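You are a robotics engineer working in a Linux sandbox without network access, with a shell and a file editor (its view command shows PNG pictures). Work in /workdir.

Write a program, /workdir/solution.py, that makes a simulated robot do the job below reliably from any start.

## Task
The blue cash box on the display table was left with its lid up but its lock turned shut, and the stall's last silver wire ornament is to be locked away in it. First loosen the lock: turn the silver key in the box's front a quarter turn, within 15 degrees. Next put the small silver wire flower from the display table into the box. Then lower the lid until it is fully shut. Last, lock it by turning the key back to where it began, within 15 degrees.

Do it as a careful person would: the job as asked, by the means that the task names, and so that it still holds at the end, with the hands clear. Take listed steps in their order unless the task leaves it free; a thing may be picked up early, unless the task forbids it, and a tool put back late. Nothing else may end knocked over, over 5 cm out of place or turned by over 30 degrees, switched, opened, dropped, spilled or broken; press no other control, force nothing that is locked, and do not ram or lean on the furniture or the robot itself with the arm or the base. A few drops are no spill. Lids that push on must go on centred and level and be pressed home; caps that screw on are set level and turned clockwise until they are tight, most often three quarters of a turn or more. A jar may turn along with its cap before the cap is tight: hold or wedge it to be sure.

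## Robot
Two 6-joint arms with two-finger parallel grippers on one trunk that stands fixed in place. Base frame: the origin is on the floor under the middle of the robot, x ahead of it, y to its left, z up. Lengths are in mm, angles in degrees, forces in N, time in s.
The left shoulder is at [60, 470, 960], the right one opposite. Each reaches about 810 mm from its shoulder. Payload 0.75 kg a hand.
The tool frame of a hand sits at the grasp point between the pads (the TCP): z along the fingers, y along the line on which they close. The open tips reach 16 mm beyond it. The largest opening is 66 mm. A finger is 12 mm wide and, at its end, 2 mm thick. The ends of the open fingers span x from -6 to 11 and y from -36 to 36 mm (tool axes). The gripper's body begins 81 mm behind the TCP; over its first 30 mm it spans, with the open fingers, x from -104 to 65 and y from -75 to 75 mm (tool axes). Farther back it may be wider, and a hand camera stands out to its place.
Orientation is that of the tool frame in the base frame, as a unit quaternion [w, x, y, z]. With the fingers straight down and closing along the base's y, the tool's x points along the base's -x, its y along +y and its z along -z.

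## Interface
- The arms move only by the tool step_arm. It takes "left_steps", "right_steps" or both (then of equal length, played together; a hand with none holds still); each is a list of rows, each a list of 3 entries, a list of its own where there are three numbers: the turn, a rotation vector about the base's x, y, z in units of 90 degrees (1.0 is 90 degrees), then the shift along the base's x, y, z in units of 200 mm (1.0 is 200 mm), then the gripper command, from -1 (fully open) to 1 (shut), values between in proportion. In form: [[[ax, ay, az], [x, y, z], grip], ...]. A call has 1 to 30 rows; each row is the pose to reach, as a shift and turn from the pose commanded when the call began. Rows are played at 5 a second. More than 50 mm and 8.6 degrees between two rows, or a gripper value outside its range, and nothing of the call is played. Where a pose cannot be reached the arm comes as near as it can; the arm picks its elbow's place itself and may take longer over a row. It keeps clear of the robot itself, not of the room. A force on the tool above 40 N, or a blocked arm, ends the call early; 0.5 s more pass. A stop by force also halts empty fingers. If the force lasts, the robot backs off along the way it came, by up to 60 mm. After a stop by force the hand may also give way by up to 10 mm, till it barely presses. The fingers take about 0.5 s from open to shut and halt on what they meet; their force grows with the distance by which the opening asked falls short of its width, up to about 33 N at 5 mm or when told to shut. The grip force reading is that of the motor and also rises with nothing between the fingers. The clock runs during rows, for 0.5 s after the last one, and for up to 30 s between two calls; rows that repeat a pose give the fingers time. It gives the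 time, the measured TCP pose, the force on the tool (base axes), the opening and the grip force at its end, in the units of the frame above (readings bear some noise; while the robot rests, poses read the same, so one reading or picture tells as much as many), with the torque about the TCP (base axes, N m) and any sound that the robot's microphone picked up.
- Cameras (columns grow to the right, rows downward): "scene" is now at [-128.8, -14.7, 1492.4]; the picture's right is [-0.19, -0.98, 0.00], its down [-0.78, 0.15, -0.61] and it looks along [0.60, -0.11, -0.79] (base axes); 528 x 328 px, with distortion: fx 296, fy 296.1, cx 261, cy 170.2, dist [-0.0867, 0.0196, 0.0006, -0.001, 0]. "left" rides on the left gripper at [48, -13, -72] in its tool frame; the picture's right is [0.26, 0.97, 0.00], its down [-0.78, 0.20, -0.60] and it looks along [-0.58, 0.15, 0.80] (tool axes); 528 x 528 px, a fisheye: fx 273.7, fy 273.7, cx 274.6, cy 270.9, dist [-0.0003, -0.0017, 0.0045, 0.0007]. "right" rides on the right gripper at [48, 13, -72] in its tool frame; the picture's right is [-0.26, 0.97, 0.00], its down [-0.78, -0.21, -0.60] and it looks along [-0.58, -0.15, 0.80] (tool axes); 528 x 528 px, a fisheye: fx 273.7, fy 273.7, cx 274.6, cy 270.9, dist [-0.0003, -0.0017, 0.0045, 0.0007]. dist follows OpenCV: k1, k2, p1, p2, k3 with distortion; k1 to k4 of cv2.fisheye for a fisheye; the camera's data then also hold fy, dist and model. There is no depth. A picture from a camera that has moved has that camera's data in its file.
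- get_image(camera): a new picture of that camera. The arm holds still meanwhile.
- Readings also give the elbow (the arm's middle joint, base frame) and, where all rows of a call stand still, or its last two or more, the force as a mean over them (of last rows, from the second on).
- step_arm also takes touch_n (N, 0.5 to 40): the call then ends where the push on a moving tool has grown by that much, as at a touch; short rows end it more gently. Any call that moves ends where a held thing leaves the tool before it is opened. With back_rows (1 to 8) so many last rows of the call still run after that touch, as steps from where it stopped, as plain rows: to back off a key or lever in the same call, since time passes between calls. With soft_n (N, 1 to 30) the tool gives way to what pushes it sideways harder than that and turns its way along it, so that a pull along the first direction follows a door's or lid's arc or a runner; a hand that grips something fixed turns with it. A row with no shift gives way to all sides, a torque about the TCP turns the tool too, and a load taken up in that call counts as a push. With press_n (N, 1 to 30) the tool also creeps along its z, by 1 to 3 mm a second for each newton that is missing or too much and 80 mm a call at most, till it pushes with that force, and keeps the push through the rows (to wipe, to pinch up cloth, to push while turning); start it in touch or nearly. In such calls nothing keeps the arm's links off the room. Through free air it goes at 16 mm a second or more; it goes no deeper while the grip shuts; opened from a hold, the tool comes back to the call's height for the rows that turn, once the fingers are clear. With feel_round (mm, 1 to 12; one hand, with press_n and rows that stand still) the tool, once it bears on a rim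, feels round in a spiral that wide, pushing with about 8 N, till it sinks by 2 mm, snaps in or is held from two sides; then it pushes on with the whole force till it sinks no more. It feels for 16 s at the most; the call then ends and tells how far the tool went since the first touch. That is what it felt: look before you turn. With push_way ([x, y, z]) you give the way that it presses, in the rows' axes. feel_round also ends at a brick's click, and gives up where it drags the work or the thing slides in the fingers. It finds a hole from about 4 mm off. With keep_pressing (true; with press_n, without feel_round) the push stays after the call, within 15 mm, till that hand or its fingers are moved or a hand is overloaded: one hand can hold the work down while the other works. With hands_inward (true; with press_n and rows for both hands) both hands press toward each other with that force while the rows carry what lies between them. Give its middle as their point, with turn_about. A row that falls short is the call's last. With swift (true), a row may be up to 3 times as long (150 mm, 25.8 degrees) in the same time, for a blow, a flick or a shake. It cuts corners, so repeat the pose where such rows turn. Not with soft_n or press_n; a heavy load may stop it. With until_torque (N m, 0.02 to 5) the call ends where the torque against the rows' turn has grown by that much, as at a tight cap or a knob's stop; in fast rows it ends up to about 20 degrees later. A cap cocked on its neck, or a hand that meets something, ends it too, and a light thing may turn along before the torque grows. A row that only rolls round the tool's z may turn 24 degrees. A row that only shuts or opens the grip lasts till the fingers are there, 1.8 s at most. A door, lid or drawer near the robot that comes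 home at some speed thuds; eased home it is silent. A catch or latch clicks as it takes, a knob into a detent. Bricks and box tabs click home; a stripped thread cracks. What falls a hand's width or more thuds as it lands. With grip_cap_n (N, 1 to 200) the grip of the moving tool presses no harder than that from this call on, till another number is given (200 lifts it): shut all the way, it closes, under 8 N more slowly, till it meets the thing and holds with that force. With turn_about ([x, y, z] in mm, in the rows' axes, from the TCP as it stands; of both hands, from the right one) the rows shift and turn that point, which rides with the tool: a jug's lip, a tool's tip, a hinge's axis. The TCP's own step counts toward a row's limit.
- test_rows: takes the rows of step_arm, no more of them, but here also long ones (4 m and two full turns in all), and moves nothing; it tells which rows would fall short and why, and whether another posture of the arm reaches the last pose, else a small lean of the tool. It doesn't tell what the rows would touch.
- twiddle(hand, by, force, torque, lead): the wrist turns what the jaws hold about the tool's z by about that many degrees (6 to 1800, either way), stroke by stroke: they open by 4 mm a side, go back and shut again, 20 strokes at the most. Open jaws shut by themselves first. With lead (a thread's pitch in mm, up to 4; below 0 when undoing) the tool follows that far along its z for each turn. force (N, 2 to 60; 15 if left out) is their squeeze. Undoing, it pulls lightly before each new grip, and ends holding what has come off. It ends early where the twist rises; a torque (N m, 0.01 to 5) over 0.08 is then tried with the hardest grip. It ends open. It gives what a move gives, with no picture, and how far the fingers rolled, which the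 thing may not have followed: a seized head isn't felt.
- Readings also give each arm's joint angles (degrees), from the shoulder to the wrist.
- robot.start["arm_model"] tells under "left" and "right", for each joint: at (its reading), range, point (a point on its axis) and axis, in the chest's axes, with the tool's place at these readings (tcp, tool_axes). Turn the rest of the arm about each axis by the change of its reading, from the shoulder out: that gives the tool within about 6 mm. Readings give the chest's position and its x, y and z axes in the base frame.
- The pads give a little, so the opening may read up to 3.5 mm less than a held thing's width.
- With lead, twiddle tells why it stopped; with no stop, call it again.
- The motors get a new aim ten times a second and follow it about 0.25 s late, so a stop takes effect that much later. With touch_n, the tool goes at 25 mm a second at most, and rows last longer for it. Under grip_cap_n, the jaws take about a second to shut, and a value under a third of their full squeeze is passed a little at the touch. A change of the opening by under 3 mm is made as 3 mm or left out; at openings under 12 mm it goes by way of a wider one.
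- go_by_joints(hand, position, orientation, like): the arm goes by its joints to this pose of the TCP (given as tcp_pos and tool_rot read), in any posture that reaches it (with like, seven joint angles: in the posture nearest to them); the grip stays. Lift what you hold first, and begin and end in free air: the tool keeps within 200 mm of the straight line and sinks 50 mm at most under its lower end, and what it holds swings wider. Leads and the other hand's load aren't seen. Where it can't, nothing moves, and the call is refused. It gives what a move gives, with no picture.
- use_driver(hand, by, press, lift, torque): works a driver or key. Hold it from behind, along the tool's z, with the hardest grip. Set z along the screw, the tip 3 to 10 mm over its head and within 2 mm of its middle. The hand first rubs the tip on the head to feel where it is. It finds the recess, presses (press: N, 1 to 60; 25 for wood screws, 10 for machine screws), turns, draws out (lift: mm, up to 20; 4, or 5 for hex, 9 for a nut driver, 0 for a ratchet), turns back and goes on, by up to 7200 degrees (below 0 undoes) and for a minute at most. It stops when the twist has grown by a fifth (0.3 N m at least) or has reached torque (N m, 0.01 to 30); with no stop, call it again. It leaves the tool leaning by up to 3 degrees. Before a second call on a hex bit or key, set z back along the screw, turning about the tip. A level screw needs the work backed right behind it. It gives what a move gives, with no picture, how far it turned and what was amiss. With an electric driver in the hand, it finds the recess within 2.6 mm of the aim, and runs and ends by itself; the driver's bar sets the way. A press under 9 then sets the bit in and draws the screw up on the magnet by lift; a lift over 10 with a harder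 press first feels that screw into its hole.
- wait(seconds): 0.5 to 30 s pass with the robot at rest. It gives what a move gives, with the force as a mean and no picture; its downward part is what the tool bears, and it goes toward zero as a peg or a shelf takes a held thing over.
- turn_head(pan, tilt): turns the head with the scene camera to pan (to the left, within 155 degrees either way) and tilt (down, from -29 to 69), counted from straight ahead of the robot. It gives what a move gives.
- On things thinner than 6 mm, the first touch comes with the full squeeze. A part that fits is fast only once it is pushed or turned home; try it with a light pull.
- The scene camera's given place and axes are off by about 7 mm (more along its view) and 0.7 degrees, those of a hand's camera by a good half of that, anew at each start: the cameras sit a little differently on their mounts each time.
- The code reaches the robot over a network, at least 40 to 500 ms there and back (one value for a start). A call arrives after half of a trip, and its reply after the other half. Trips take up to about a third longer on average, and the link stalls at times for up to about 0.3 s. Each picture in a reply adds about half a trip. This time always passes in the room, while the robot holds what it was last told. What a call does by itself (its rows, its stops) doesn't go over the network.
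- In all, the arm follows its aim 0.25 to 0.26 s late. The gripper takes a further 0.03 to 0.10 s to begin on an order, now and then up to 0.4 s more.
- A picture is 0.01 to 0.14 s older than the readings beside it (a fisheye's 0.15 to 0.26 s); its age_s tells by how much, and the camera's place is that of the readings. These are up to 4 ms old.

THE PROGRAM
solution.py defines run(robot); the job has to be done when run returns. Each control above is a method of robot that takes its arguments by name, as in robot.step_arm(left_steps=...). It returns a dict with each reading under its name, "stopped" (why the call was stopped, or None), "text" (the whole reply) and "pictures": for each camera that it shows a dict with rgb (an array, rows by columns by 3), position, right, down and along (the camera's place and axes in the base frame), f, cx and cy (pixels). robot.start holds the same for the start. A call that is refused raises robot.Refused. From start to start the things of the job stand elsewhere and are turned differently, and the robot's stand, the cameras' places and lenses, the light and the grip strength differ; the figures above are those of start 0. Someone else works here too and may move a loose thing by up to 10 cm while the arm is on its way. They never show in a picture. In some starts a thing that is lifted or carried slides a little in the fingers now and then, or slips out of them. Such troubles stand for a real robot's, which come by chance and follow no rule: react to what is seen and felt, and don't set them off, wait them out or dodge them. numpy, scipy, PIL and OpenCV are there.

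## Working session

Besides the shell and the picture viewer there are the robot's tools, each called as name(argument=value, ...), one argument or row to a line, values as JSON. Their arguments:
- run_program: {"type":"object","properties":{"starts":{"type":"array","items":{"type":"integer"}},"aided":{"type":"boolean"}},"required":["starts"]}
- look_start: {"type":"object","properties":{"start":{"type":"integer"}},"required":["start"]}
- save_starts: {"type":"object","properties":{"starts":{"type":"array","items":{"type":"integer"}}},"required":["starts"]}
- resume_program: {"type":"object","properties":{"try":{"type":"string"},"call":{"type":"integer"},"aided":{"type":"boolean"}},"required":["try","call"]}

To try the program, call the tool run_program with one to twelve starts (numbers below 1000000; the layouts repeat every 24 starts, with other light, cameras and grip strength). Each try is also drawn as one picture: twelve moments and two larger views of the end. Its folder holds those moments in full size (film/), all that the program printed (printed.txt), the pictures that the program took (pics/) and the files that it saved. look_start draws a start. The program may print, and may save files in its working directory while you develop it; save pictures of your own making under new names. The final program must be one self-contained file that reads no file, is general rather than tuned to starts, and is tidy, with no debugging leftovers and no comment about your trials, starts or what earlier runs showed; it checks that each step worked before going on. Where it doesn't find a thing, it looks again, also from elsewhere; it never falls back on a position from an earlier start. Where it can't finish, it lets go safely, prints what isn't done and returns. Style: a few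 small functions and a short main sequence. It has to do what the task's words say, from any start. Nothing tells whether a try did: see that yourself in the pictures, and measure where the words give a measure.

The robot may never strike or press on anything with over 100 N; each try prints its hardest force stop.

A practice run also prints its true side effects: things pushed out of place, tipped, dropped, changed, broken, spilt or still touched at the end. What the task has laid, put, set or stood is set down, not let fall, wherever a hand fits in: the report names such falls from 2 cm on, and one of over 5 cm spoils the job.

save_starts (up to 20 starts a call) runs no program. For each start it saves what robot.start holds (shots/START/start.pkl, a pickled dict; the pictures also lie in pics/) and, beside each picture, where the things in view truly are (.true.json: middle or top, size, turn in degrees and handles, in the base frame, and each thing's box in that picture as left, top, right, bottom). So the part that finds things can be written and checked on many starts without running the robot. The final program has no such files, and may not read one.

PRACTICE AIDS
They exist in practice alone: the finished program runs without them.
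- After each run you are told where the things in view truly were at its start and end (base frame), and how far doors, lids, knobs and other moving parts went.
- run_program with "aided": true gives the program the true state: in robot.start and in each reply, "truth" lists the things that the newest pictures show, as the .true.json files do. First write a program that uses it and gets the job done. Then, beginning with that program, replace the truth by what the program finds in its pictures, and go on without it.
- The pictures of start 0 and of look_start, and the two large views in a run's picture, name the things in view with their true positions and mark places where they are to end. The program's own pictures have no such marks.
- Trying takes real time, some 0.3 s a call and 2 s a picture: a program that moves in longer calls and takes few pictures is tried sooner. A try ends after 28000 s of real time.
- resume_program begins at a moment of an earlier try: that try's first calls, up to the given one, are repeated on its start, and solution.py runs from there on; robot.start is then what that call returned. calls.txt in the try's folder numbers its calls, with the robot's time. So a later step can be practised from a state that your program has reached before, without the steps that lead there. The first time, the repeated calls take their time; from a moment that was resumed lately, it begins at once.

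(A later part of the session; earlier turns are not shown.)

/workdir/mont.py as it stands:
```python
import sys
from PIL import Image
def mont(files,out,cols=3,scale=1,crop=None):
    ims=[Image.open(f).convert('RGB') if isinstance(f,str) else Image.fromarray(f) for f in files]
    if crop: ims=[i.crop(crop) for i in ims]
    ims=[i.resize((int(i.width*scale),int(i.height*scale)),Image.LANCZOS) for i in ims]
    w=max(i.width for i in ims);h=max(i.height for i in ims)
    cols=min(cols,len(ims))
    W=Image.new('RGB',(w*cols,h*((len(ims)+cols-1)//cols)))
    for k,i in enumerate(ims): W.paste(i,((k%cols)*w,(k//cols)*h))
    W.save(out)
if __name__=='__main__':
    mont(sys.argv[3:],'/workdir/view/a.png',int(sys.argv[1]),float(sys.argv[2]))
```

```bash
cd /workdir && cat dev/e_plan.py dev/f_main.py dev/dbg.py
```

```text
# ---------------------------------------------------------------- choosing how to reach

def gripper_blocks(opening):
    """The low and the high corners of blocks that enclose the gripper, in the tool frame."""
    blocks = list(GRIPPER_BLOCKS)
    cuts = [16.5, 11, 5, -1, -7, -13, -20, -28, -37, -46, -70]
    for front, back in zip(cuts, cuts[1:]):
        low, high, thickness = (np.interp(back, FINGER_SECTIONS[:, 0], size) for size in FINGER_SECTIONS.T[1:])
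        for y in (opening / 2, -opening / 2 - thickness):
            blocks.append([[low, y, back], [high, y + thickness, front]])
    return np.array(blocks, float).transpose(1, 0, 2)


def gaps(tool, blocks, points):
    """How far each of the points is from the gripper at this pose."""
    local = apply(inverse(tool), points)[:, None]
    return np.linalg.norm(np.maximum(np.maximum(blocks[0] - local, local - blocks[1]), 0), axis=2).min(axis=1)


def clearance(tool, blocks, points):
    """How far the gripper is from the nearest of the points, or from the table."""
    bottom = tool[2, 3] + (blocks * tool[2, :3]).min(axis=0).sum(axis=1).min()
    return min(gaps(tool, blocks, points).min(), bottom - TABLE_Z)


def crowding(path, blocks, points):
    """A measure of how many of the points come how near to the gripper on its path."""
    nearest = np.min([gaps(step, blocks, points) for step in path], axis=0)
    return np.log1p((np.clip(1 - nearest / 15, 0, 1) ** 2).sum())


def raised(tool, height):
    return pose(height * Z) @ tool


def drawn_back(tool, way):
    return tool @ pose(-way * Z)


def camera_up(tip, bearing, pitch):
    """The tool's pose with the fingertips at this point, closing level, and its camera on top."""
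    return pose(tip, tool_axes(heading(bearing, pitch), Z)) @ pose(-TIP)


def key_grip(box, angle, yaw, pitch):
    """The pose that pinches the key's bow when it is turned by this angle."""
    along, face = heading(yaw, pitch), turn(-X * angle) @ Y
    return box.pose @ pose(KEY - 29 * X, tool_axes(along, np.cross(along, face))) @ pose(-11 * Z)


def plan_key(hands, box, start, goal):
    """The hand, and its yaw and pitch, that can turn the key from start to goal with the most room."""
    def merit(hand, yaw, pitch):
        grip = key_grip(box, start, yaw, pitch)
        rolls = np.linspace(0, goal - start + np.sign(goal - start) * 22, 3)
        path = [drawn_back(grip, 80)] + [grip @ pose(axes=turn(-Z * roll)) for roll in rolls]
        room = hand.room_along(path)
        return min(room, 9) - 0.2 * abs(yaw) - 0.3 * (pitch - 39) if room > 1 else -np.inf

    ways = [(hand, yaw, pitch) for hand in hands for yaw in range(-32, 33, 8) for pitch in (39, 45)]
    return best_of(ways, merit, "the key is out of reach")


def best_of(ways, merit, trouble):
    merits = [merit(*way) for way in ways]
    if max(merits, default=-np.inf) == -np.inf:
        raise Failure(trouble)
    return ways[int(np.argmax(merits))]


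def across(head, bearing):
    """By how much the flower's head lies across the fingers."""
    return abs((head - bearing + 90) % 180 - 90)


def flower_grip(foot, head, bearing, pitch):
    """The pose that takes the flower by its head: high up where it is pinched flat, else at its widest."""
    ahead, height = (6, 27) if across(head, bearing) < 50 else (10, 21)
    return camera_up(foot + ahead * heading(bearing) + height * Z, bearing, pitch)


def flower_approach(grip):
    return [raised(drawn_back(grip, 90), 90), drawn_back(grip, 90), drawn_back(grip, 45), grip]


def plan_pick(hand, box, foot, head, clutter):
    """The bearing, pitch and opening with which the hand can take the flower and keep clear of all else."""
    edges = apply(box.pose, block_edges(box_blocks(box.lid))[0])

    def merit(bearing, pitch, opening):
        grip = flower_grip(foot, head, bearing, pitch)
        path, blocks = flower_approach(grip) + [raised(grip, 35), raised(grip, 70)], gripper_blocks(opening)
        room = hand.room_along(path)
        if room < 0.5:
            return -np.inf
        awkward = 0.1 * np.clip(across(head, bearing) - 30, 0, 25) + 0.1 * abs(pitch - 52) + 0.02 * (OPENING - opening)
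        return min(room, 4) - 3 * crowding(path, blocks, clutter) - 2.5 * crowding(path, blocks, edges) - awkward

    ways = [(bearing, pitch, opening) for bearing in hand.side * np.arange(-24, 57, 8) for pitch in (42, 48, 56, 65)
            for opening in {OPENING, min(OPENING, 38 + 0.6 * across(head, bearing))}]
    return best_of(ways, merit, "the flower is out of reach")


def plan_release(hand, box, grip, foot, opening):
    """The pose that lets go of the flower, taken at grip, as near to the box's floor as the hand can get."""
    blocks, rim = gripper_blocks(opening), apply(box.pose, block_edges(box_blocks(None))[0])
    held_pitch, held_foot = np.degrees(np.arcsin(-grip[2, 2])), apply(inverse(grip), foot) * [1, 0, 1]

    def lowest(x, y, bearing, tilt):
        axes = tool_axes(heading(hand.side * bearing, held_pitch - tilt), Z)
        spot = apply(box.pose, [x, hand.side * y, FLOOR + FOOT_RADIUS * abs(np.sin(np.radians(tilt)))])
        spot += FLOWER_MIDDLE * np.sin(np.radians(tilt)) * heading(hand.side * bearing)
        tool, gap = pose(spot - axes @ held_foot, axes), 1.0
        for step in (24, 12, 6, 3, 1.5):
            gap += step * (clearance(raised(tool, gap + step - 1.5), blocks, rim) < 1)
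        return raised(tool, gap), gap

    def cost(way):
        tool, gap = lowest(*way)
        room = max(hand.room_along([tool, raised(tool, 65 - gap)]), -20)
        to_wall = min(way[0] - BOX_LOW[0], BOX_HIGH[1] - way[1])
        return gap + 0.3 * abs(way[3]) - 0.3 * min(to_wall, 42) - min(room, 4) - 20 * min(room - 1, 0)

    bounds = [(-56, 0), (58, 96), (-38, 25), (-14, min(14, held_pitch - 30))]
    tool, gap = lowest(*differential_evolution(cost, bounds, popsize=6, maxiter=14, seed=0, polish=False).x)
    if hand.room_along([tool]) < 0 or gap > 42:
        raise Failure("the inside of the box is out of reach")
    return tool, gap


def lid_grip(box, angle, inset, y, yaw, pitch):
    """The pose with the lid between the open fingers, by inset within its free edge."""
    lid, along = lid_pose(angle), heading(yaw, pitch)
    edge = apply(lid, [LID_LOW[0] + inset, y, LID_HIGH[2] / 2])
    return box.pose @ pose(edge, tool_axes(along, np.cross(lid[:3, 2], along))) @ pose([0, -2, 14])


def lid_arc(box, first, last_yaw):
    """The poses that draw the lid over by its corner and lower it on one finger, which slides under its lip."""
    inset, y, yaw, pitch = first
    knots = np.array([[15, 0, LIP_HOLD, last_yaw, 30], [45, 0, LIP_HOLD, min(last_yaw, -15), 42],
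                      [80, 7, y - 5, 0.8 * yaw, max(pitch, 45)], [LID_OPEN, inset, y, yaw, pitch]])
    return [lid_grip(box, angle, *(np.interp(angle, knots[:, 0], column) for column in knots.T[1:]))
            for angle in np.linspace(box.lid, 15, 13)]


def plan_lid(hand, box):
    """The way to hold the lid at first, and the hand's last yaw, with which the hand can lower it."""
    def merit(first, last_yaw):
        arc = lid_arc(box, first, last_yaw)
        room = hand.room_along([drawn_back(arc[0], 100)] + arc)
        return min(room, 7) + 0.12 * (first[2] + last_yaw) if room > -4 else -np.inf

    firsts = [(13, 95, -20, 55), (13, 102, -30, 48), (14, 108, -40, 40), (16, 110, -50, 32), (20, 112, -45, 25),
              (20, 112, -60, 25), (24, 114, -55, 10), (20, 116, -70, 15)]
    return best_of([(first, yaw) for first in firsts for yaw in (-5, -20, -32, -44)], merit, "the lid is out of reach")


# ---------------------------------------------------------------- the steps

def rest_pose(hand):
    return pose([280, 300 * hand.side, 1050], tool_axes(-Z, -X))


def park(hand):
    """Takes the hand up and back to where it is out of the scene camera's view."""
    if distance(hand.reading, rest_pose(hand)) > 60:
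        tool = hand.tool
        up = raised(tool, max(0.0, min(80.0, 950 - tool[2, 3])))
        hand.try_move(pose(-20 * X) @ up, pose([min(0.0, 400 - tool[0, 3]), 0, 30]) @ up, stride=40)
        hand.shift, hand.lean = np.zeros(3), np.eye(3)
        hand.swing(rest_pose(hand))
    hand.set_grip(OPENING)


def approach(hand, target, distances):
    """Nears a pose at the box along the fingers, looking at each of these distances; gives the last picture."""
    planned = hand.box.pose
    relative = inverse(planned) @ target
    for way in distances:
        hand.move(drawn_back(hand.box.pose @ relative, way), stride=15 + way / 4)
        picture = hand.look()
        if distance(hand.box.pose, planned) > 20:
            raise Failure("the box has been moved")
        hand.settle(drawn_back(hand.box.pose @ relative, way), within=2 + way / 15)
    return picture


def roll_to_click(hand, angle):
    """Rolls the hand by about this angle, and on in small steps till the lock clicks; tells whether it did."""
    step = 8 * np.sign(angle)
    hand.try_move(hand.tool @ pose(axes=turn(-Z * (angle - 3 * step))), until_torque=0.4)
    hand.clicked = False
    for _ in range(6):
        if not hand.clicked:
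            hand.try_move(hand.tool @ pose(axes=turn(-Z * step)), until_torque=0.4)
    return hand.clicked


def turn_key(hands, box, goal):
    hand, yaw, pitch = plan_key(hands, box, box.key, goal)
    grip = key_grip(box, box.key, yaw, pitch)
    hand.swing(raised(drawn_back(grip, 110), 40))
    try:
        hand.look()
        hand.set_grip(30)
        approach(hand, grip, (70, 30, 0))
        hand.set_grip(0, force=15)
        clicked = hand.opening > 1 and roll_to_click(hand, goal - box.key)
    finally:
        hand.set_grip(30)
        hand.try_move(drawn_back(hand.tool, 40), stride=15)
    hand.set_grip(OPENING)
    hand.look()
    if not clicked:
        raise Failure("the key has not turned")
    box.key = goal


def survey(hands, box):
    """Looks for the flower beside the box; gives the hand that saw it, its foot and bearing, and what stands by."""
    scene = Picture(box.robot.get_image(camera="scene")["pictures"]["scene"])
    for hand in sorted(hands, key=lambda hand: hand.side):
        for ahead, aside in ((470, 225), (450, 290), (500, 170)):
            view = pose([ahead, box.pose[1, 3] + hand.side * aside, 940], tool_axes(heading(-10 * hand.side, 55), Z))
            if hand.arm.room(hand.joints_for(view)) < 2:
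                continue
            (hand.move if distance(hand.tool, view) < 150 else hand.swing)(view)
            picture = hand.look()
            found = find_flower(picture, hand.to_camera(), view[:3, 3] + 110 * X, 150)
            if found:
                views = [(picture, hand.to_camera()), (scene, inverse(scene.place))]
                return hand, *found, find_clutter(views, found[0])
        park(hand)
    raise Failure("the flower is nowhere to be seen")


def pick_flower(hand, box, foot, head, clutter):
    """Takes the flower; gives the pose at which it was gripped and where its foot stood."""
    bearing, pitch, opening = plan_pick(hand, box, foot, head, clutter)
    first = foot
    for station in range(3):
        hand.move(flower_approach(flower_grip(foot, head, bearing, pitch))[station])
        if station:
            found = find_flower(hand.photograph(), hand.to_camera(), foot, 25)
            if not found or np.linalg.norm(found[0] - first) > 20:
                raise Failure("the flower has been moved")
            foot = found[0]
    hand.set_grip(opening)
    grip = flower_grip(foot, head, bearing, pitch)
    hand.settle(drawn_back(grip, 45), within=4)
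    hand.move(grip, stride=15)
    hand.settle(grip)
    hand.photograph()
    hand.set_grip(0, force=12)
    if hand.opening < 1:
        raise Failure("the fingers have missed the flower")
    return hand.tool, foot


def set_flower_down(hand, box, grip, foot):
    """Carries the flower over the box's rim and sets it on its floor."""
    opening = min(OPENING, hand.opening + 10)
    hand.move(raised(grip, 75), stride=15)
    for _ in range(3):
        planned = box.pose
        release, gap = plan_release(hand, box, grip, foot, opening)
        over = raised(release, 72 - gap)
        hand.move(raised(drawn_back(over, 30), 10))
        hand.look()
        if distance(box.pose, planned) < 20:
            break
    release = box.pose @ inverse(planned) @ release
    approach(hand, raised(release, 65 - gap), [0])
    release = box.pose @ inverse(planned) @ release
    hand.move(release, stride=12)
    hand.settle(release)
    hand.photograph()
    hand.set_grip(opening)
    hand.try_move(raised(hand.tool, 65), stride=15)


def stow_flower(hands, box):
    hand, foot, head, clutter = survey(hands, box)
    try:
        grip, foot = pick_flower(hand, box, foot, head, clutter)
        box.may_hold_flower = True
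        set_flower_down(hand, box, grip, foot)
    finally:
        hand.set_grip(OPENING)
    hand.look()


def lower_lid(hand, box):
    y, yaw, pitch = plan_lid(hand, box)
    hand.swing(drawn_back(lid_arc(box, y, yaw, pitch)[0], 110))
    approach(hand, lid_arc(box, y, yaw, pitch)[0], (100, 50))
    arc = lid_arc(box, y, yaw, pitch)
    hand.move(arc[0], stride=15)
    hand.photograph()
    hand.move(*arc[1:], stride=15)
    hand.photograph()
    lower_tip = pose(-(TIP - Y * OPENING / 2))
    for x, z in ((-91, 62), (-93, 48), (-125, 48)):
        hand.move(pose(apply(box.pose, [x, 27, z]), arc[-1][:3, :3]) @ lower_tip, stride=5)
        hand.photograph()
    box.lid = 0.0
    hand.move(drawn_back(hand.tool, 50))
    hand.look()


def prepare(robot):
    box = Box(robot)
    hands = [Hand(robot, name, box) for name in ("left", "right")]
    for hand in hands:
        hand.calibrate(robot.start["pictures"][hand.name])
        hand.move(rest_pose(hand), stride=40)
    robot.turn_head(pan=0, tilt=48)
    return hands, box


def run(robot):
    hands, box = prepare(robot)
    steps = {"unlocking the box": lambda: turn_key(hands, box, 90),
             "putting the flower in": lambda: stow_flower(hands, box),
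             "shutting the lid": lambda: lower_lid(hands[0], box),
             "locking the box": lambda: turn_key(hands, box, 0)}
    for name, step in list(steps.items()):
        for _ in range(3):
            try:
                if not box.locate():
                    raise Failure("the box is nowhere to be seen")
                step()
                del steps[name]
                break
            except (Failure, robot.Refused) as trouble:
                print(f"{name}: {trouble}")
            finally:
                for hand in hands:
                    park(hand)
        else:
            print("Not done:", ", ".join(steps))
            return
# ---- debugging hooks (development only)
import pickle
np.set_printoptions(precision=1,suppress=True,linewidth=200)
DBG={'n':0}
_print=print
def log(*a):
    with open('log.txt','a') as f: _print(*a,file=f)
_call=Hand.call
def _dcall(self,control,**a):
    r=_call(self,control,**a)
    o={k:v for k,v in a.items() if 'steps' not in k and k not in('position','orientation','like','hand')}
    extra=[l for l in self.state['text'].split('\n') if not any(l.startswith(p) for p in('time','left_','right_','chest','head','left joints allow','right joints allow'))]
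    log(f"  [{self.state['time']:.1f}] {self.name[0]} {control} {o or ''} box-rel",apply(inverse(pose() if self.box.pose is None else self.box.pose),self.tool[:3,3]),'q',self.joints.round(),'w',self.opening,self.read('grasp_force'),'F',self.read('force').round(),'M',self.read('moment'),r or '',extra or '')
    return r
Hand.call=_dcall
_photo=Hand.photograph
def _dphoto(self):
    r=self.robot.get_image(camera=self.name);data=r['pictures'][self.name]
    picture=Picture(data);hide_gripper(picture,self.mount,self.opening)
    DBG['n']+=1
    pickle.dump(dict(pic=data,cam=self.name,tool=self.tool,reading=self.reading,mount=self.mount,box=self.box.pose,lid=self.box.lid,key=self.box.key,opening=self.opening,truth=r.get('truth'),joints=self.joints,time=self.state['time']),open(f"h{DBG['n']:02d}_{self.name}.pkl",'wb'))
    log('  photo',DBG['n']);_tr(r)
    return picture
Hand.photograph=_dphoto
_fit=fit_box
def fit_box(*a,**k):
    r=_fit(*a,**k)
    if a[0].fisheye: log('    fit',r[0],r[1],round(r[2],2))
    return r
def things(r): return {t['name']:t for t in r['truth']}
_loc=Box.locate
def _dloc(self,*a):
    r=_loc(self,*a);log('  locate',r,self.pose is not None and (self.pose[:3,3],round(bearing_of(self.pose[:3,0]),1)),self.lid);return r
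Box.locate=_dloc
def _wrap(name,fmt=lambda r:r):
    f=globals()[name]
    def g(*a,**k):
        r=f(*a,**k);log('  >',name,fmt(r));return r
    globals()[name]=g
_wrap('plan_key',lambda r:(r[0].name,r[1:]));_wrap('plan_pick');_wrap('plan_lid');_wrap('find_flower')
_wrap('plan_release',lambda r:(r[0][:3,3],bearing_of(r[0][:3,2]),np.degrees(np.arcsin(-r[0][2,2])),r[1]))
_fc=find_clutter
def find_clutter(views,middle):
    r=_fc(views,middle);pickle.dump(r,open(f"clutter{DBG['n']:02d}.pkl",'wb'));return r
def _tr(r):
    T={t['name']:t for t in r.get('truth') or []}
    if T: log('    TRUTH',{k[-6:]:[v[x] for x in('centre','yaw','now','tilt') if x in v][(1 if 'now' in v else 0):] for k,v in T.items() if 'box' in k or 'wire' in k or 'roses' in k})
def print(*a):
    log('MSG',*a);_print(*a)
```

View /workdir/start0/pics/000_scene.png

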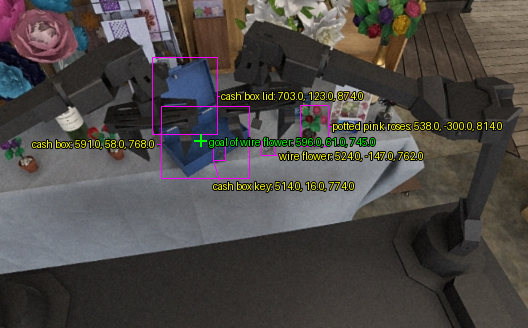

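```bash
cd /workdir && ls runs && ls runs/016_start* | head -80 && cat t13.py picks.py moves.py t25.py t32.py t40.py; cat shots/0/pics/000_scene.true.json | head -c 3000
```

```text
002_start1
004_start2
005_start2
006_start2
007_start7
008_start2
009_start1
009_start17
009_start8
010_start8
011_start33
011_start40
011_start8
012_start7
013_start43
013_start5
014_start43
014_start5
015_start1
015_start17
016_start48
016_start50
016_start51
016_start52
016_start53
016_start54
016_start55
016_start56
016_start57
016_start58
016_start60
016_start71
runs/016_start48:
calls.txt
clutter06.pkl
clutter12.pkl
film
film.png
h01_left.pkl
h02_left.pkl
h03_left.pkl
h04_left.pkl
h05_left.pkl
h06_right.pkl
h07_right.pkl
h08_right.pkl
h09_right.pkl
h10_right.pkl
h11_right.pkl
h12_right.pkl
h13_right.pkl
h14_right.pkl
h15_right.pkl
h16_right.pkl
h17_right.pkl
h18_right.pkl
h19_right.pkl
h20_right.pkl
h21_left.pkl
h22_left.pkl
h23_left.pkl
pics
printed.txt
solution.py

runs/016_start50:
calls.txt
clutter06.pkl
film
film.png
h01_left.pkl
h02_left.pkl
h03_left.pkl
h04_left.pkl
h05_left.pkl
h06_right.pkl
h07_right.pkl
h08_right.pkl
h09_right.pkl
h10_right.pkl
h11_right.pkl
h12_right.pkl
h13_right.pkl
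h14_left.pkl
h15_left.pkl
h16_left.pkl
h17_left.pkl
h18_left.pkl
h19_left.pkl
h20_left.pkl
h21_left.pkl
h22_left.pkl
h23_left.pkl
h24_left.pkl
h25_left.pkl
h26_left.pkl
pics
printed.txt
solution.py

runs/016_start51:
calls.txt
clutter06.pkl
film
film.png
h01_left.pkl
h02_left.pkl
h03_left.pkl
h04_left.pkl
h05_left.pkl
h06_right.pkl
h07_right.pkl
import pickle,glob,sys
from mont import mont
d=sys.argv[1];ns=[int(x) for x in sys.argv[2].split(',')]
fs=[pickle.load(open(glob.glob(f'{d}/h{n:02d}_*.pkl')[0],'rb'))['pic']['rgb'] for n in ns]
mont(fs,sys.argv[3] if len(sys.argv)>3 else 'view/a.png',3,1)
import re,sys,glob,pickle
from mont import mont
from PIL import Image,ImageDraw
import numpy as np
ims=[]
for d in sorted(sum((glob.glob(f'runs/{a}*') for a in sys.argv[1:]),[])):
    import os
    L=open(d+('/log.txt' if os.path.exists(d+'/log.txt') else '/printed.txt')).read().split('\n')
    for i,l in enumerate(L):
        if 'plan_pick' in l: plan=re.findall(r'-?\d+\.?\d*',l.replace('int64','').replace('float64',''))[:3]
        if "'grip_cap_n': 12" in l:
            ph=[int(x.split()[1]) for x in L[:i] if x.startswith('  photo')][-1]
            h=pickle.load(open(glob.glob(f'{d}/h{ph:02d}_*')[0],'rb'))
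            f=[t for t in h['truth'] if 'wire' in t['name']][0]
            ac=(f['yaw']-float(plan[0])+90)%180-90
            w=re.search(r' w (\S+) (\S+)',l).groups()
            print(d[5:],ph,'plan',[round(float(x)) for x in plan],'head',f['yaw'],'across',ac,'w',w,'STOP' if 'stopped' in l else '')
            im=Image.fromarray(h['pic']['rgb']).crop((150,130,410,390));ImageDraw.Draw(im).text((2,2),f'{d[5:]} ac{ac:.0f} w{w[0]}',fill=(255,255,0));ims.append(np.array(im))
mont(ims,'view/a.png',6,1)
import glob,pickle,numpy as np,sys
for d in sorted(sum((glob.glob(f'runs/{a}*') for a in sys.argv[1:]),[])):
    last={};out=[]
    for fn in sorted(glob.glob(d+'/h*.pkl'),key=lambda f:int(f.split('/h')[-1].split('_')[0])):
        h=pickle.load(open(fn,'rb'))
        if not isinstance(h,dict): continue
        for t in h.get('truth') or []:
            if t['name'] in('cash box','wire flower'):
                c=np.array(t['centre']);k=t['name']
                if k in last and np.linalg.norm(c-last[k][0])>25 and (k=='cash box' or (abs(c[2]-762)<1.5 and abs(last[k][0][2]-762)<1.5)): out.append(f"{k} {fn.split('/')[-1]} t{h.get('time')} {last[k][0][:2]}{last[k][1]}->{c[:2]}{t['yaw']}")
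                last[k]=(c,t['yaw'])
    if out: print(d,out)
for f in ('a_geom','b_pic','c_find','d_arm','tl'): exec(open(f'/workdir/dev/{f}.py').read())
S=pickle.load(open('set.pkl','rb'))
def ld(s):
    h=pickle.load(open(s['file'],'rb'));p=Picture(h['pic']);hide_gripper(p,h['mount'],h['opening']);return p,inverse(s['tool']@h['mount']),h
if __name__=='__main__':
  out=[]
  for s in [s for s in S if s['kind']=='station' and not s['inbox']][1::2][:24]:
    p,tc,h=ld(s)
    c=p.project(apply(tc,s['F'])).astype(int)
    a=np.pad(p.rgb,((80,80),(80,80),(0,0)))[c[1]:c[1]+160,c[0]:c[0]+160][20:140,20:140]
    im=Image.fromarray(a.astype(np.uint8)).resize((240,240),Image.BICUBIC);D=ImageDraw.Draw(im)
    cam=inverse(tc)[:3,3];v=s['F']-cam
    D.text((2,2),f"{s['file'][5:8]} {s['file'][14:20]} rel{(s['yaw']-bearing_of(v)+90)%180-90:.0f} el{np.degrees(np.arcsin(-unit(v)[2])):.0f} d{np.linalg.norm(v):.0f}",fill=(255,255,0));out.append(np.array(im))
  mont(out,'view/a.png',6,1)
for f in ('a_geom','b_pic','c_find','d_arm','e_plan'): exec(open(f'/workdir/dev_v1/{f}.py').read())
exec(open('dev/tl.py').read())
from kin import load,truth
np.set_printoptions(precision=0)
class R: pass
rs=np.random.RandomState(0)
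def tr(f,*a):
    try: return f(*a)
    except Failure as e: return None
for s in range(24):
    r=R();r.start=load(s);T=truth(s)
    B=boxT(T['cash box'])@pose(-3*X);line=''
    for k in range(4):
        while 1:
            a=rs.uniform(0,360);b=pose(heading(a)*rs.uniform(40,100))@B@pose(axes=turn(Z*rs.uniform(-12,12)))
            if apply(b,[[-85,125,0],[-85,-125,0]])[:,0].min()>465: break
        box=Box(r);box.pose=b
        L,Rr=Hand(r,'left',box),Hand(r,'right',box)
        foot=np.array([*T['wire flower']['centre'][:2],740]);grip=flower_grip(foot,0,0,50)
        rl=tr(plan_release,Rr,box,grip,foot,18);k1=tr(plan_key,[L,Rr],box,0,90);k2=tr(plan_key,[L,Rr],box,90,0);ld=tr(plan_lid,L,box)
        line+=f" | {b[0,3]:.0f},{b[1,3]:.0f},{bearing_of(b[:3,0]):.0f} "+(f'gap{rl[1]:.0f}' if rl else 'NOREL')+('' if k1 and k2 else ' NOKEY')+('' if ld else ' NOLID')
    print(s,B[:2,3],round(bearing_of(B[:3,0])),foot[:2],line,flush=True)
for f in ('a_geom','b_pic','c_find','d_arm','e_plan','tl'): exec(open(f'/workdir/dev/{f}.py').read())
from kin import load,truth
np.set_printoptions(precision=0)
class R: pass
r=R();r.start=load(0)
box=Box(r);box.pose=pose();L=Hand(r,'left',box)
E=block_edges([(pose(),LID_LOW,LID_HIGH),(pose(),LIP_LOW,LIP_HIGH)])[0]
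firsts = [(13, 95, -20, 55), (13, 102, -30, 48), (14, 108, -40, 40), (16, 110, -50, 32), (20, 112, -45, 25),(20, 112, -60, 25), (24, 114, -55, 10), (20, 116, -70, 15)]
for w,ly in zip(firsts,(-5,-20,-32,-44)*2):
    arc=lid_arc(box,w,ly);A=np.linspace(105,15,13);loc=[inverse(lid_pose(a))@t for a,t in zip(A,arc)]
    tips=np.array([apply(t,[TIP+33*Y,TIP-33*Y]) for t in loc])
    print(w,ly,'gap',np.array([gaps(t,gripper_blocks(66),E).min() for t in [drawn_back(loc[0],20)]+loc]),'\n    depth',tips[:,:,0].min(1)+170,'side',125-tips[:4,:,1].max(1),'z',tips[:3,0,2])
rs=np.random.RandomState(0)
for s in range(24):
    r=R();r.start=load(s);T=truth(s)
    B=boxT(T['cash box'])@pose(-3*X);line=''
    for k in range(4):
        while 1:
            a=rs.uniform(0,360);b=pose(heading(a)*rs.uniform(40,100))@B@pose(axes=turn(Z*rs.uniform(-12,12)))
            if apply(b,[[-85,125,0],[-85,-125,0]])[:,0].min()>465: break
        if k==0: b=B
        box=Box(r);box.pose=b;L=Hand(r,'left',box)
        line+=f" | {b[0,3]:.0f},{b[1,3]:.0f},{bearing_of(b[:3,0]):.0f} "
        try:
            w=plan_lid(L,box);arc=lid_arc(box,*w);line+=f"{w[0][2:]}{w[1]} r{L.room_along([drawn_back(arc[0], 100)] + arc):.0f}"
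        except Failure: line+='NOLID'
    print(s,line,flush=True)
{"time_s": 0.0, "things": [{"name": "cash box key", "centre": [514.0, 16.0, 774.0], "handles": [[498.0, 4.0, 770.0]], "moves": "turns", "axis": [-0.86, -0.5, 0.0], "pivot": [518.0, 16.0, 770.0], "now": 0.0, "shut_open": [0.0, 90.0], "box": [213, 145, 225, 160]}, {"name": "wire flower", "centre": [524.0, -147.0, 762.0], "size": [51.0, 42.0, 44.0], "yaw": 106.0, "tilt": 0, "foot_top_z": [740.0, 784.0], "box": [261, 141, 275, 155]}, {"name": "cash box", "centre": [591.0, 58.0, 768.0], "size": [250.0, 176.0, 56.0], "yaw": -60.0, "tilt": 0, "foot_top_z": [740.0, 796.0], "box": [161, 106, 249, 178]}, {"name": "cash box lid", "centre": [703.0, 123.0, 874.0], "handles": [[710.0, 127.0, 964.0]], "moves": "turns", "axis": [-0.5, 0.86, 0.0], "pivot": [665.0, 101.0, 794.0], "now": 105.0, "shut_open": [0.0, 105.0], "box": [152, 57, 217, 134]}, {"name": "potted pink roses", "centre": [538.0, -300.0, 814.0], "size": [88.0, 69.0, 148.0], "yaw": -90.0, "tilt": 0, "foot_top_z": [740.0, 888.0], "box": [300, 105, 328, 146]}]}
```

```bash
cd /workdir && python3 --version && cat runs/01[3-6]*/printed.txt | grep -o "M \[[^]]*\] .*" | sed 's/^M \[[^]]*\] *//' | sed 's/[0-9.-]\+/N/g' | sort | uniq -c | sort -rn | head -30; cat dev/tl.py; cat t42.py; tail -30 runs/016_start50/printed.txt
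```

```text
Python 3.13.15
   1072 
     20 ['heard: click']
      5 ['stops so far: N, the hardest at N N']
      4 ['heard: thud']
      3 stopped in row N (right hand): the held thing left the tool; the commanded pose is now the measured one ['stopped in row N (right hand): the held thing left the tool; the commanded pose is now the measured one']
      1 stopped in row N (right hand): the force on the tool passed its limit at N N (the readings are from after the stop); the commanded pose is now the measured one ['stops so far: N, the hardest at N N', 'stopped in row N (right hand): the force on the tool passed its limit at N N (the readings are from after the stop); the commanded pose is now the measured one']
import pickle,glob,sys,time
sys.path.insert(0,'/workdir')
from mont import mont
from PIL import Image,ImageDraw
import numpy as np
np.set_printoptions(precision=2,suppress=True,linewidth=200)
def toolT(d,h):
    w,x,y,z=d[h+'_tool_rot'];return pose(d[h+'_tcp_pos'],Rotation.from_quat([x,y,z,w]).as_matrix())
def boxT(b): return pose([b['centre'][0],b['centre'][1],740],turn(Z*(b['yaw']+90)))
def show(pic,pts=(),S=1,crop=None,mask=False,lines=(),col=(255,0,0),gamma=1):
    a=pic.rgb.copy()
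    if gamma!=1: a=255*(a/255)**gamma
    if mask: a[pic.free==0]*=[1,.6,.6]
    im=Image.fromarray(a.astype(np.uint8));im=im.resize((im.width*S,im.height*S),Image.BICUBIC);D=ImageDraw.Draw(im)
    for u,v in (np.array(pts).reshape(-1,2)+.5)*S-.5: D.ellipse([u-1,v-1,u+1,v+1],fill=col)
    for L in lines: D.line([tuple(x) for x in (np.array(L)+.5)*S-.5],fill=(255,255,0))
    if crop: im=im.crop([c*S for c in crop])
    return np.array(im)
exec(open('t25.py').read().split("if __name__")[0])
A={True:[],False:[]}
for s in S:
    if s['kind']=='grip' or (s['kind']=='station' and not s['inbox']): continue
    p,tc,h=ld(s);A[bool(s['inbox'])].append((int(wire_inside(p,tc,h['box'])),s['file'][14:-10]))
print(sorted(A[True]));print(sorted(A[False]))
  [120.4] l step_arm  box-rel [-175.7    4.1   81.2] q [ 64.  52.  68. -52.  69.  23.] w 30.0 0.0 F [-8. 18.  4.] M [ 0.3 -0.1  0.1]  
  photo 23
    TRUTH {'ox key': [89.6], 'flower': [[574.0, 4.0, 764.0], 34.0, 0], 'sh box': [[585.0, 95.0, 768.0], -70.0, 0], 'ox lid': [-0.0], ' roses': [[585.0, 409.0, 813.0], -90.0, 0]}
    fit [-1.6 -1.6  1.8 -0.4 -0.6  1. ] 132 0.72
  [121.7] l step_arm  box-rel [-144.1   -0.3   55. ] q [ 61.  56.  65. -52.  66.  22.] w 30.0 0.0 F [-11.  17.   5.] M [0.2 0.1 0.3]  
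  photo 24
    TRUTH {'ox key': [89.6], 'flower': [[574.0, 4.0, 764.0], 34.0, 0], 'sh box': [[585.0, 95.0, 768.0], -70.0, 0], 'ox lid': [-0.0], ' roses': [[585.0, 409.0, 813.0], -90.0, 0]}
    fit [10.4 -5.2 -7.1 -3.   0.1  0.2] 98 0.62
  [122.8] l step_arm  box-rel [-144.4   -0.9   54.7] q [ 59.  58.  60. -48.  66.  18.] w 30.0 0.1 F [-12.  19.   5.] M [-0.2 -0.1 -0.3]  
  [123.8] l step_arm  box-rel [-122.9   -0.7   37.1] q [ 57.  61.  57. -49.  64.  16.] w 30.0 0.1 F [-14.  17.   6.] M [0.3 0.1 0.3]  
  photo 25
    TRUTH {'ox key': [89.6], 'flower': [[574.0, 4.0, 764.0], 34.0, 0], 'sh box': [[586.0, 95.0, 768.0], -70.0, 0], 'ox lid': [-0.0], ' roses': [[585.0, 409.0, 813.0], -90.0, 0]}
    fit [-9.8  7.4  6.7  4.6  0.9 -0. ] 67 0.65
  [124.9] l step_arm  box-rel [-120.    -0.7   34.3] q [ 59.  60.  63. -55.  63.  24.] w 30.0 0.0 F [ 12. -20. -11.] M [0.2 0.1 0.3]  
  [125.9] l step_arm  box-rel [-120.    -0.5   37.6] q [ 59.  59.  64. -56.  63.  24.] w 30.0 0.1 F [ 11. -17.  -9.] M [-0.1  0.1  0. ]  
  [128.7] l step_arm {'grip_cap_n': 15} box-rel [-120.8   -1.1   38.7] q [ 59.  59.  64. -56.  63.  24.] w 10.6 15.5 F [  9. -13.  -2.] M [ 0.2 -0.1  0.1]  
  [132.0] l step_arm {'until_torque': 0.4} box-rel [-125.5   -1.3   36.5] q [ 59.  59.  64. -54.  63. -44.] w 4.6 13.1 F [-5.  5. -1.] M [-0.2 -0.1 -0.4]  
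  [133.6] l step_arm {'until_torque': 0.4} box-rel [-125.4   -1.1   36.5] q [ 59.  59.  64. -54.  63. -52.] w 3.6 14.5 F [-6.  8.  0.] M [-0.2 -0.  -0.4]  
  [135.1] l step_arm {'until_torque': 0.4} box-rel [-125.4   -0.6   35.6] q [ 59.  59.  64. -54.  63. -60.] w 2.6 15.7 F [  6. -14.  -2.] M [0.2 0.  0.2]  
  [136.1] l step_arm {'until_torque': 0.4} box-rel [-125.3   -0.2   35.6] q [ 59.  59.  64. -54.  62. -67.] w 2.3 14.1 F [-2. -3. -0.] M [-0.2 -0.1 -0.1]  ['heard: click']
  [137.3] l step_arm {'grip_cap_n': 200} box-rel [-123.2    0.2   36. ] q [ 59.  59.  64. -54.  62. -67.] w 30.4 0.1 F [ 4. -8. -7.] M [ 0.2 -0.1  0.1]  
  [138.5] l step_arm  box-rel [-150.3   -2.2   64.5] q [ 62.  55.  66. -52.  66. -67.] w 30.4 0.1 F [ 11. -19. -10.] M [-0.2 -0.  -0.3]  
  [139.7] l step_arm {'grip_cap_n': 200} box-rel [-151.6   -0.2   64.4] q [ 62.  54.  67. -52.  66. -67.] w 66.0 0.0 F [  8. -16.  -8.] M [ 0.2 -0.   0.1]  
  photo 26
    TRUTH {'ox key': [0.0], 'flower': [[578.0, 3.0, 764.0], 35.0, 0], 'sh box': [[588.0, 94.0, 768.0], -69.0, 0], 'ox lid': [-0.0], ' roses': [[585.0, 409.0, 813.0], -90.0, 0]}
    fit [-0.8 -2.  -0.6 -1.4  0.6  0.4] 120 0.83
  [141.4] l step_arm  box-rel [-176.2    5.   175.7] q [ 64.  42.  67. -49.  74. -75.] w 66.0 0.0 F [ 0. -0. -8.] M [-0.2 -0.2 -0.2]  
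  [143.6] l go_by_joints  box-rel [-200.3  294.3  303.4] q [ 38. -14. 108.  -0.  87.  38.] w 66.0 0.0 F [10. -8.  2.] M [-0.1 -0.4 -0.1]  
  [144.6] l step_arm {'grip_cap_n': 200} box-rel [-200.7  294.7  303.2] q [ 38. -14. 108.  -0.  87.  38.] w 66.0 0.0 F [ 9. -8.  3.] M [-0.1 -0.4 -0. ]  
  [145.6] r step_arm {'grip_cap_n': 200} box-rel [-406.7 -265.9  305. ] q [ 38. -14. 108.  -0.  87.  38.] w 65.7 0.0 F [3. 2. 1.] M [ 0.  0. -0.]  
```

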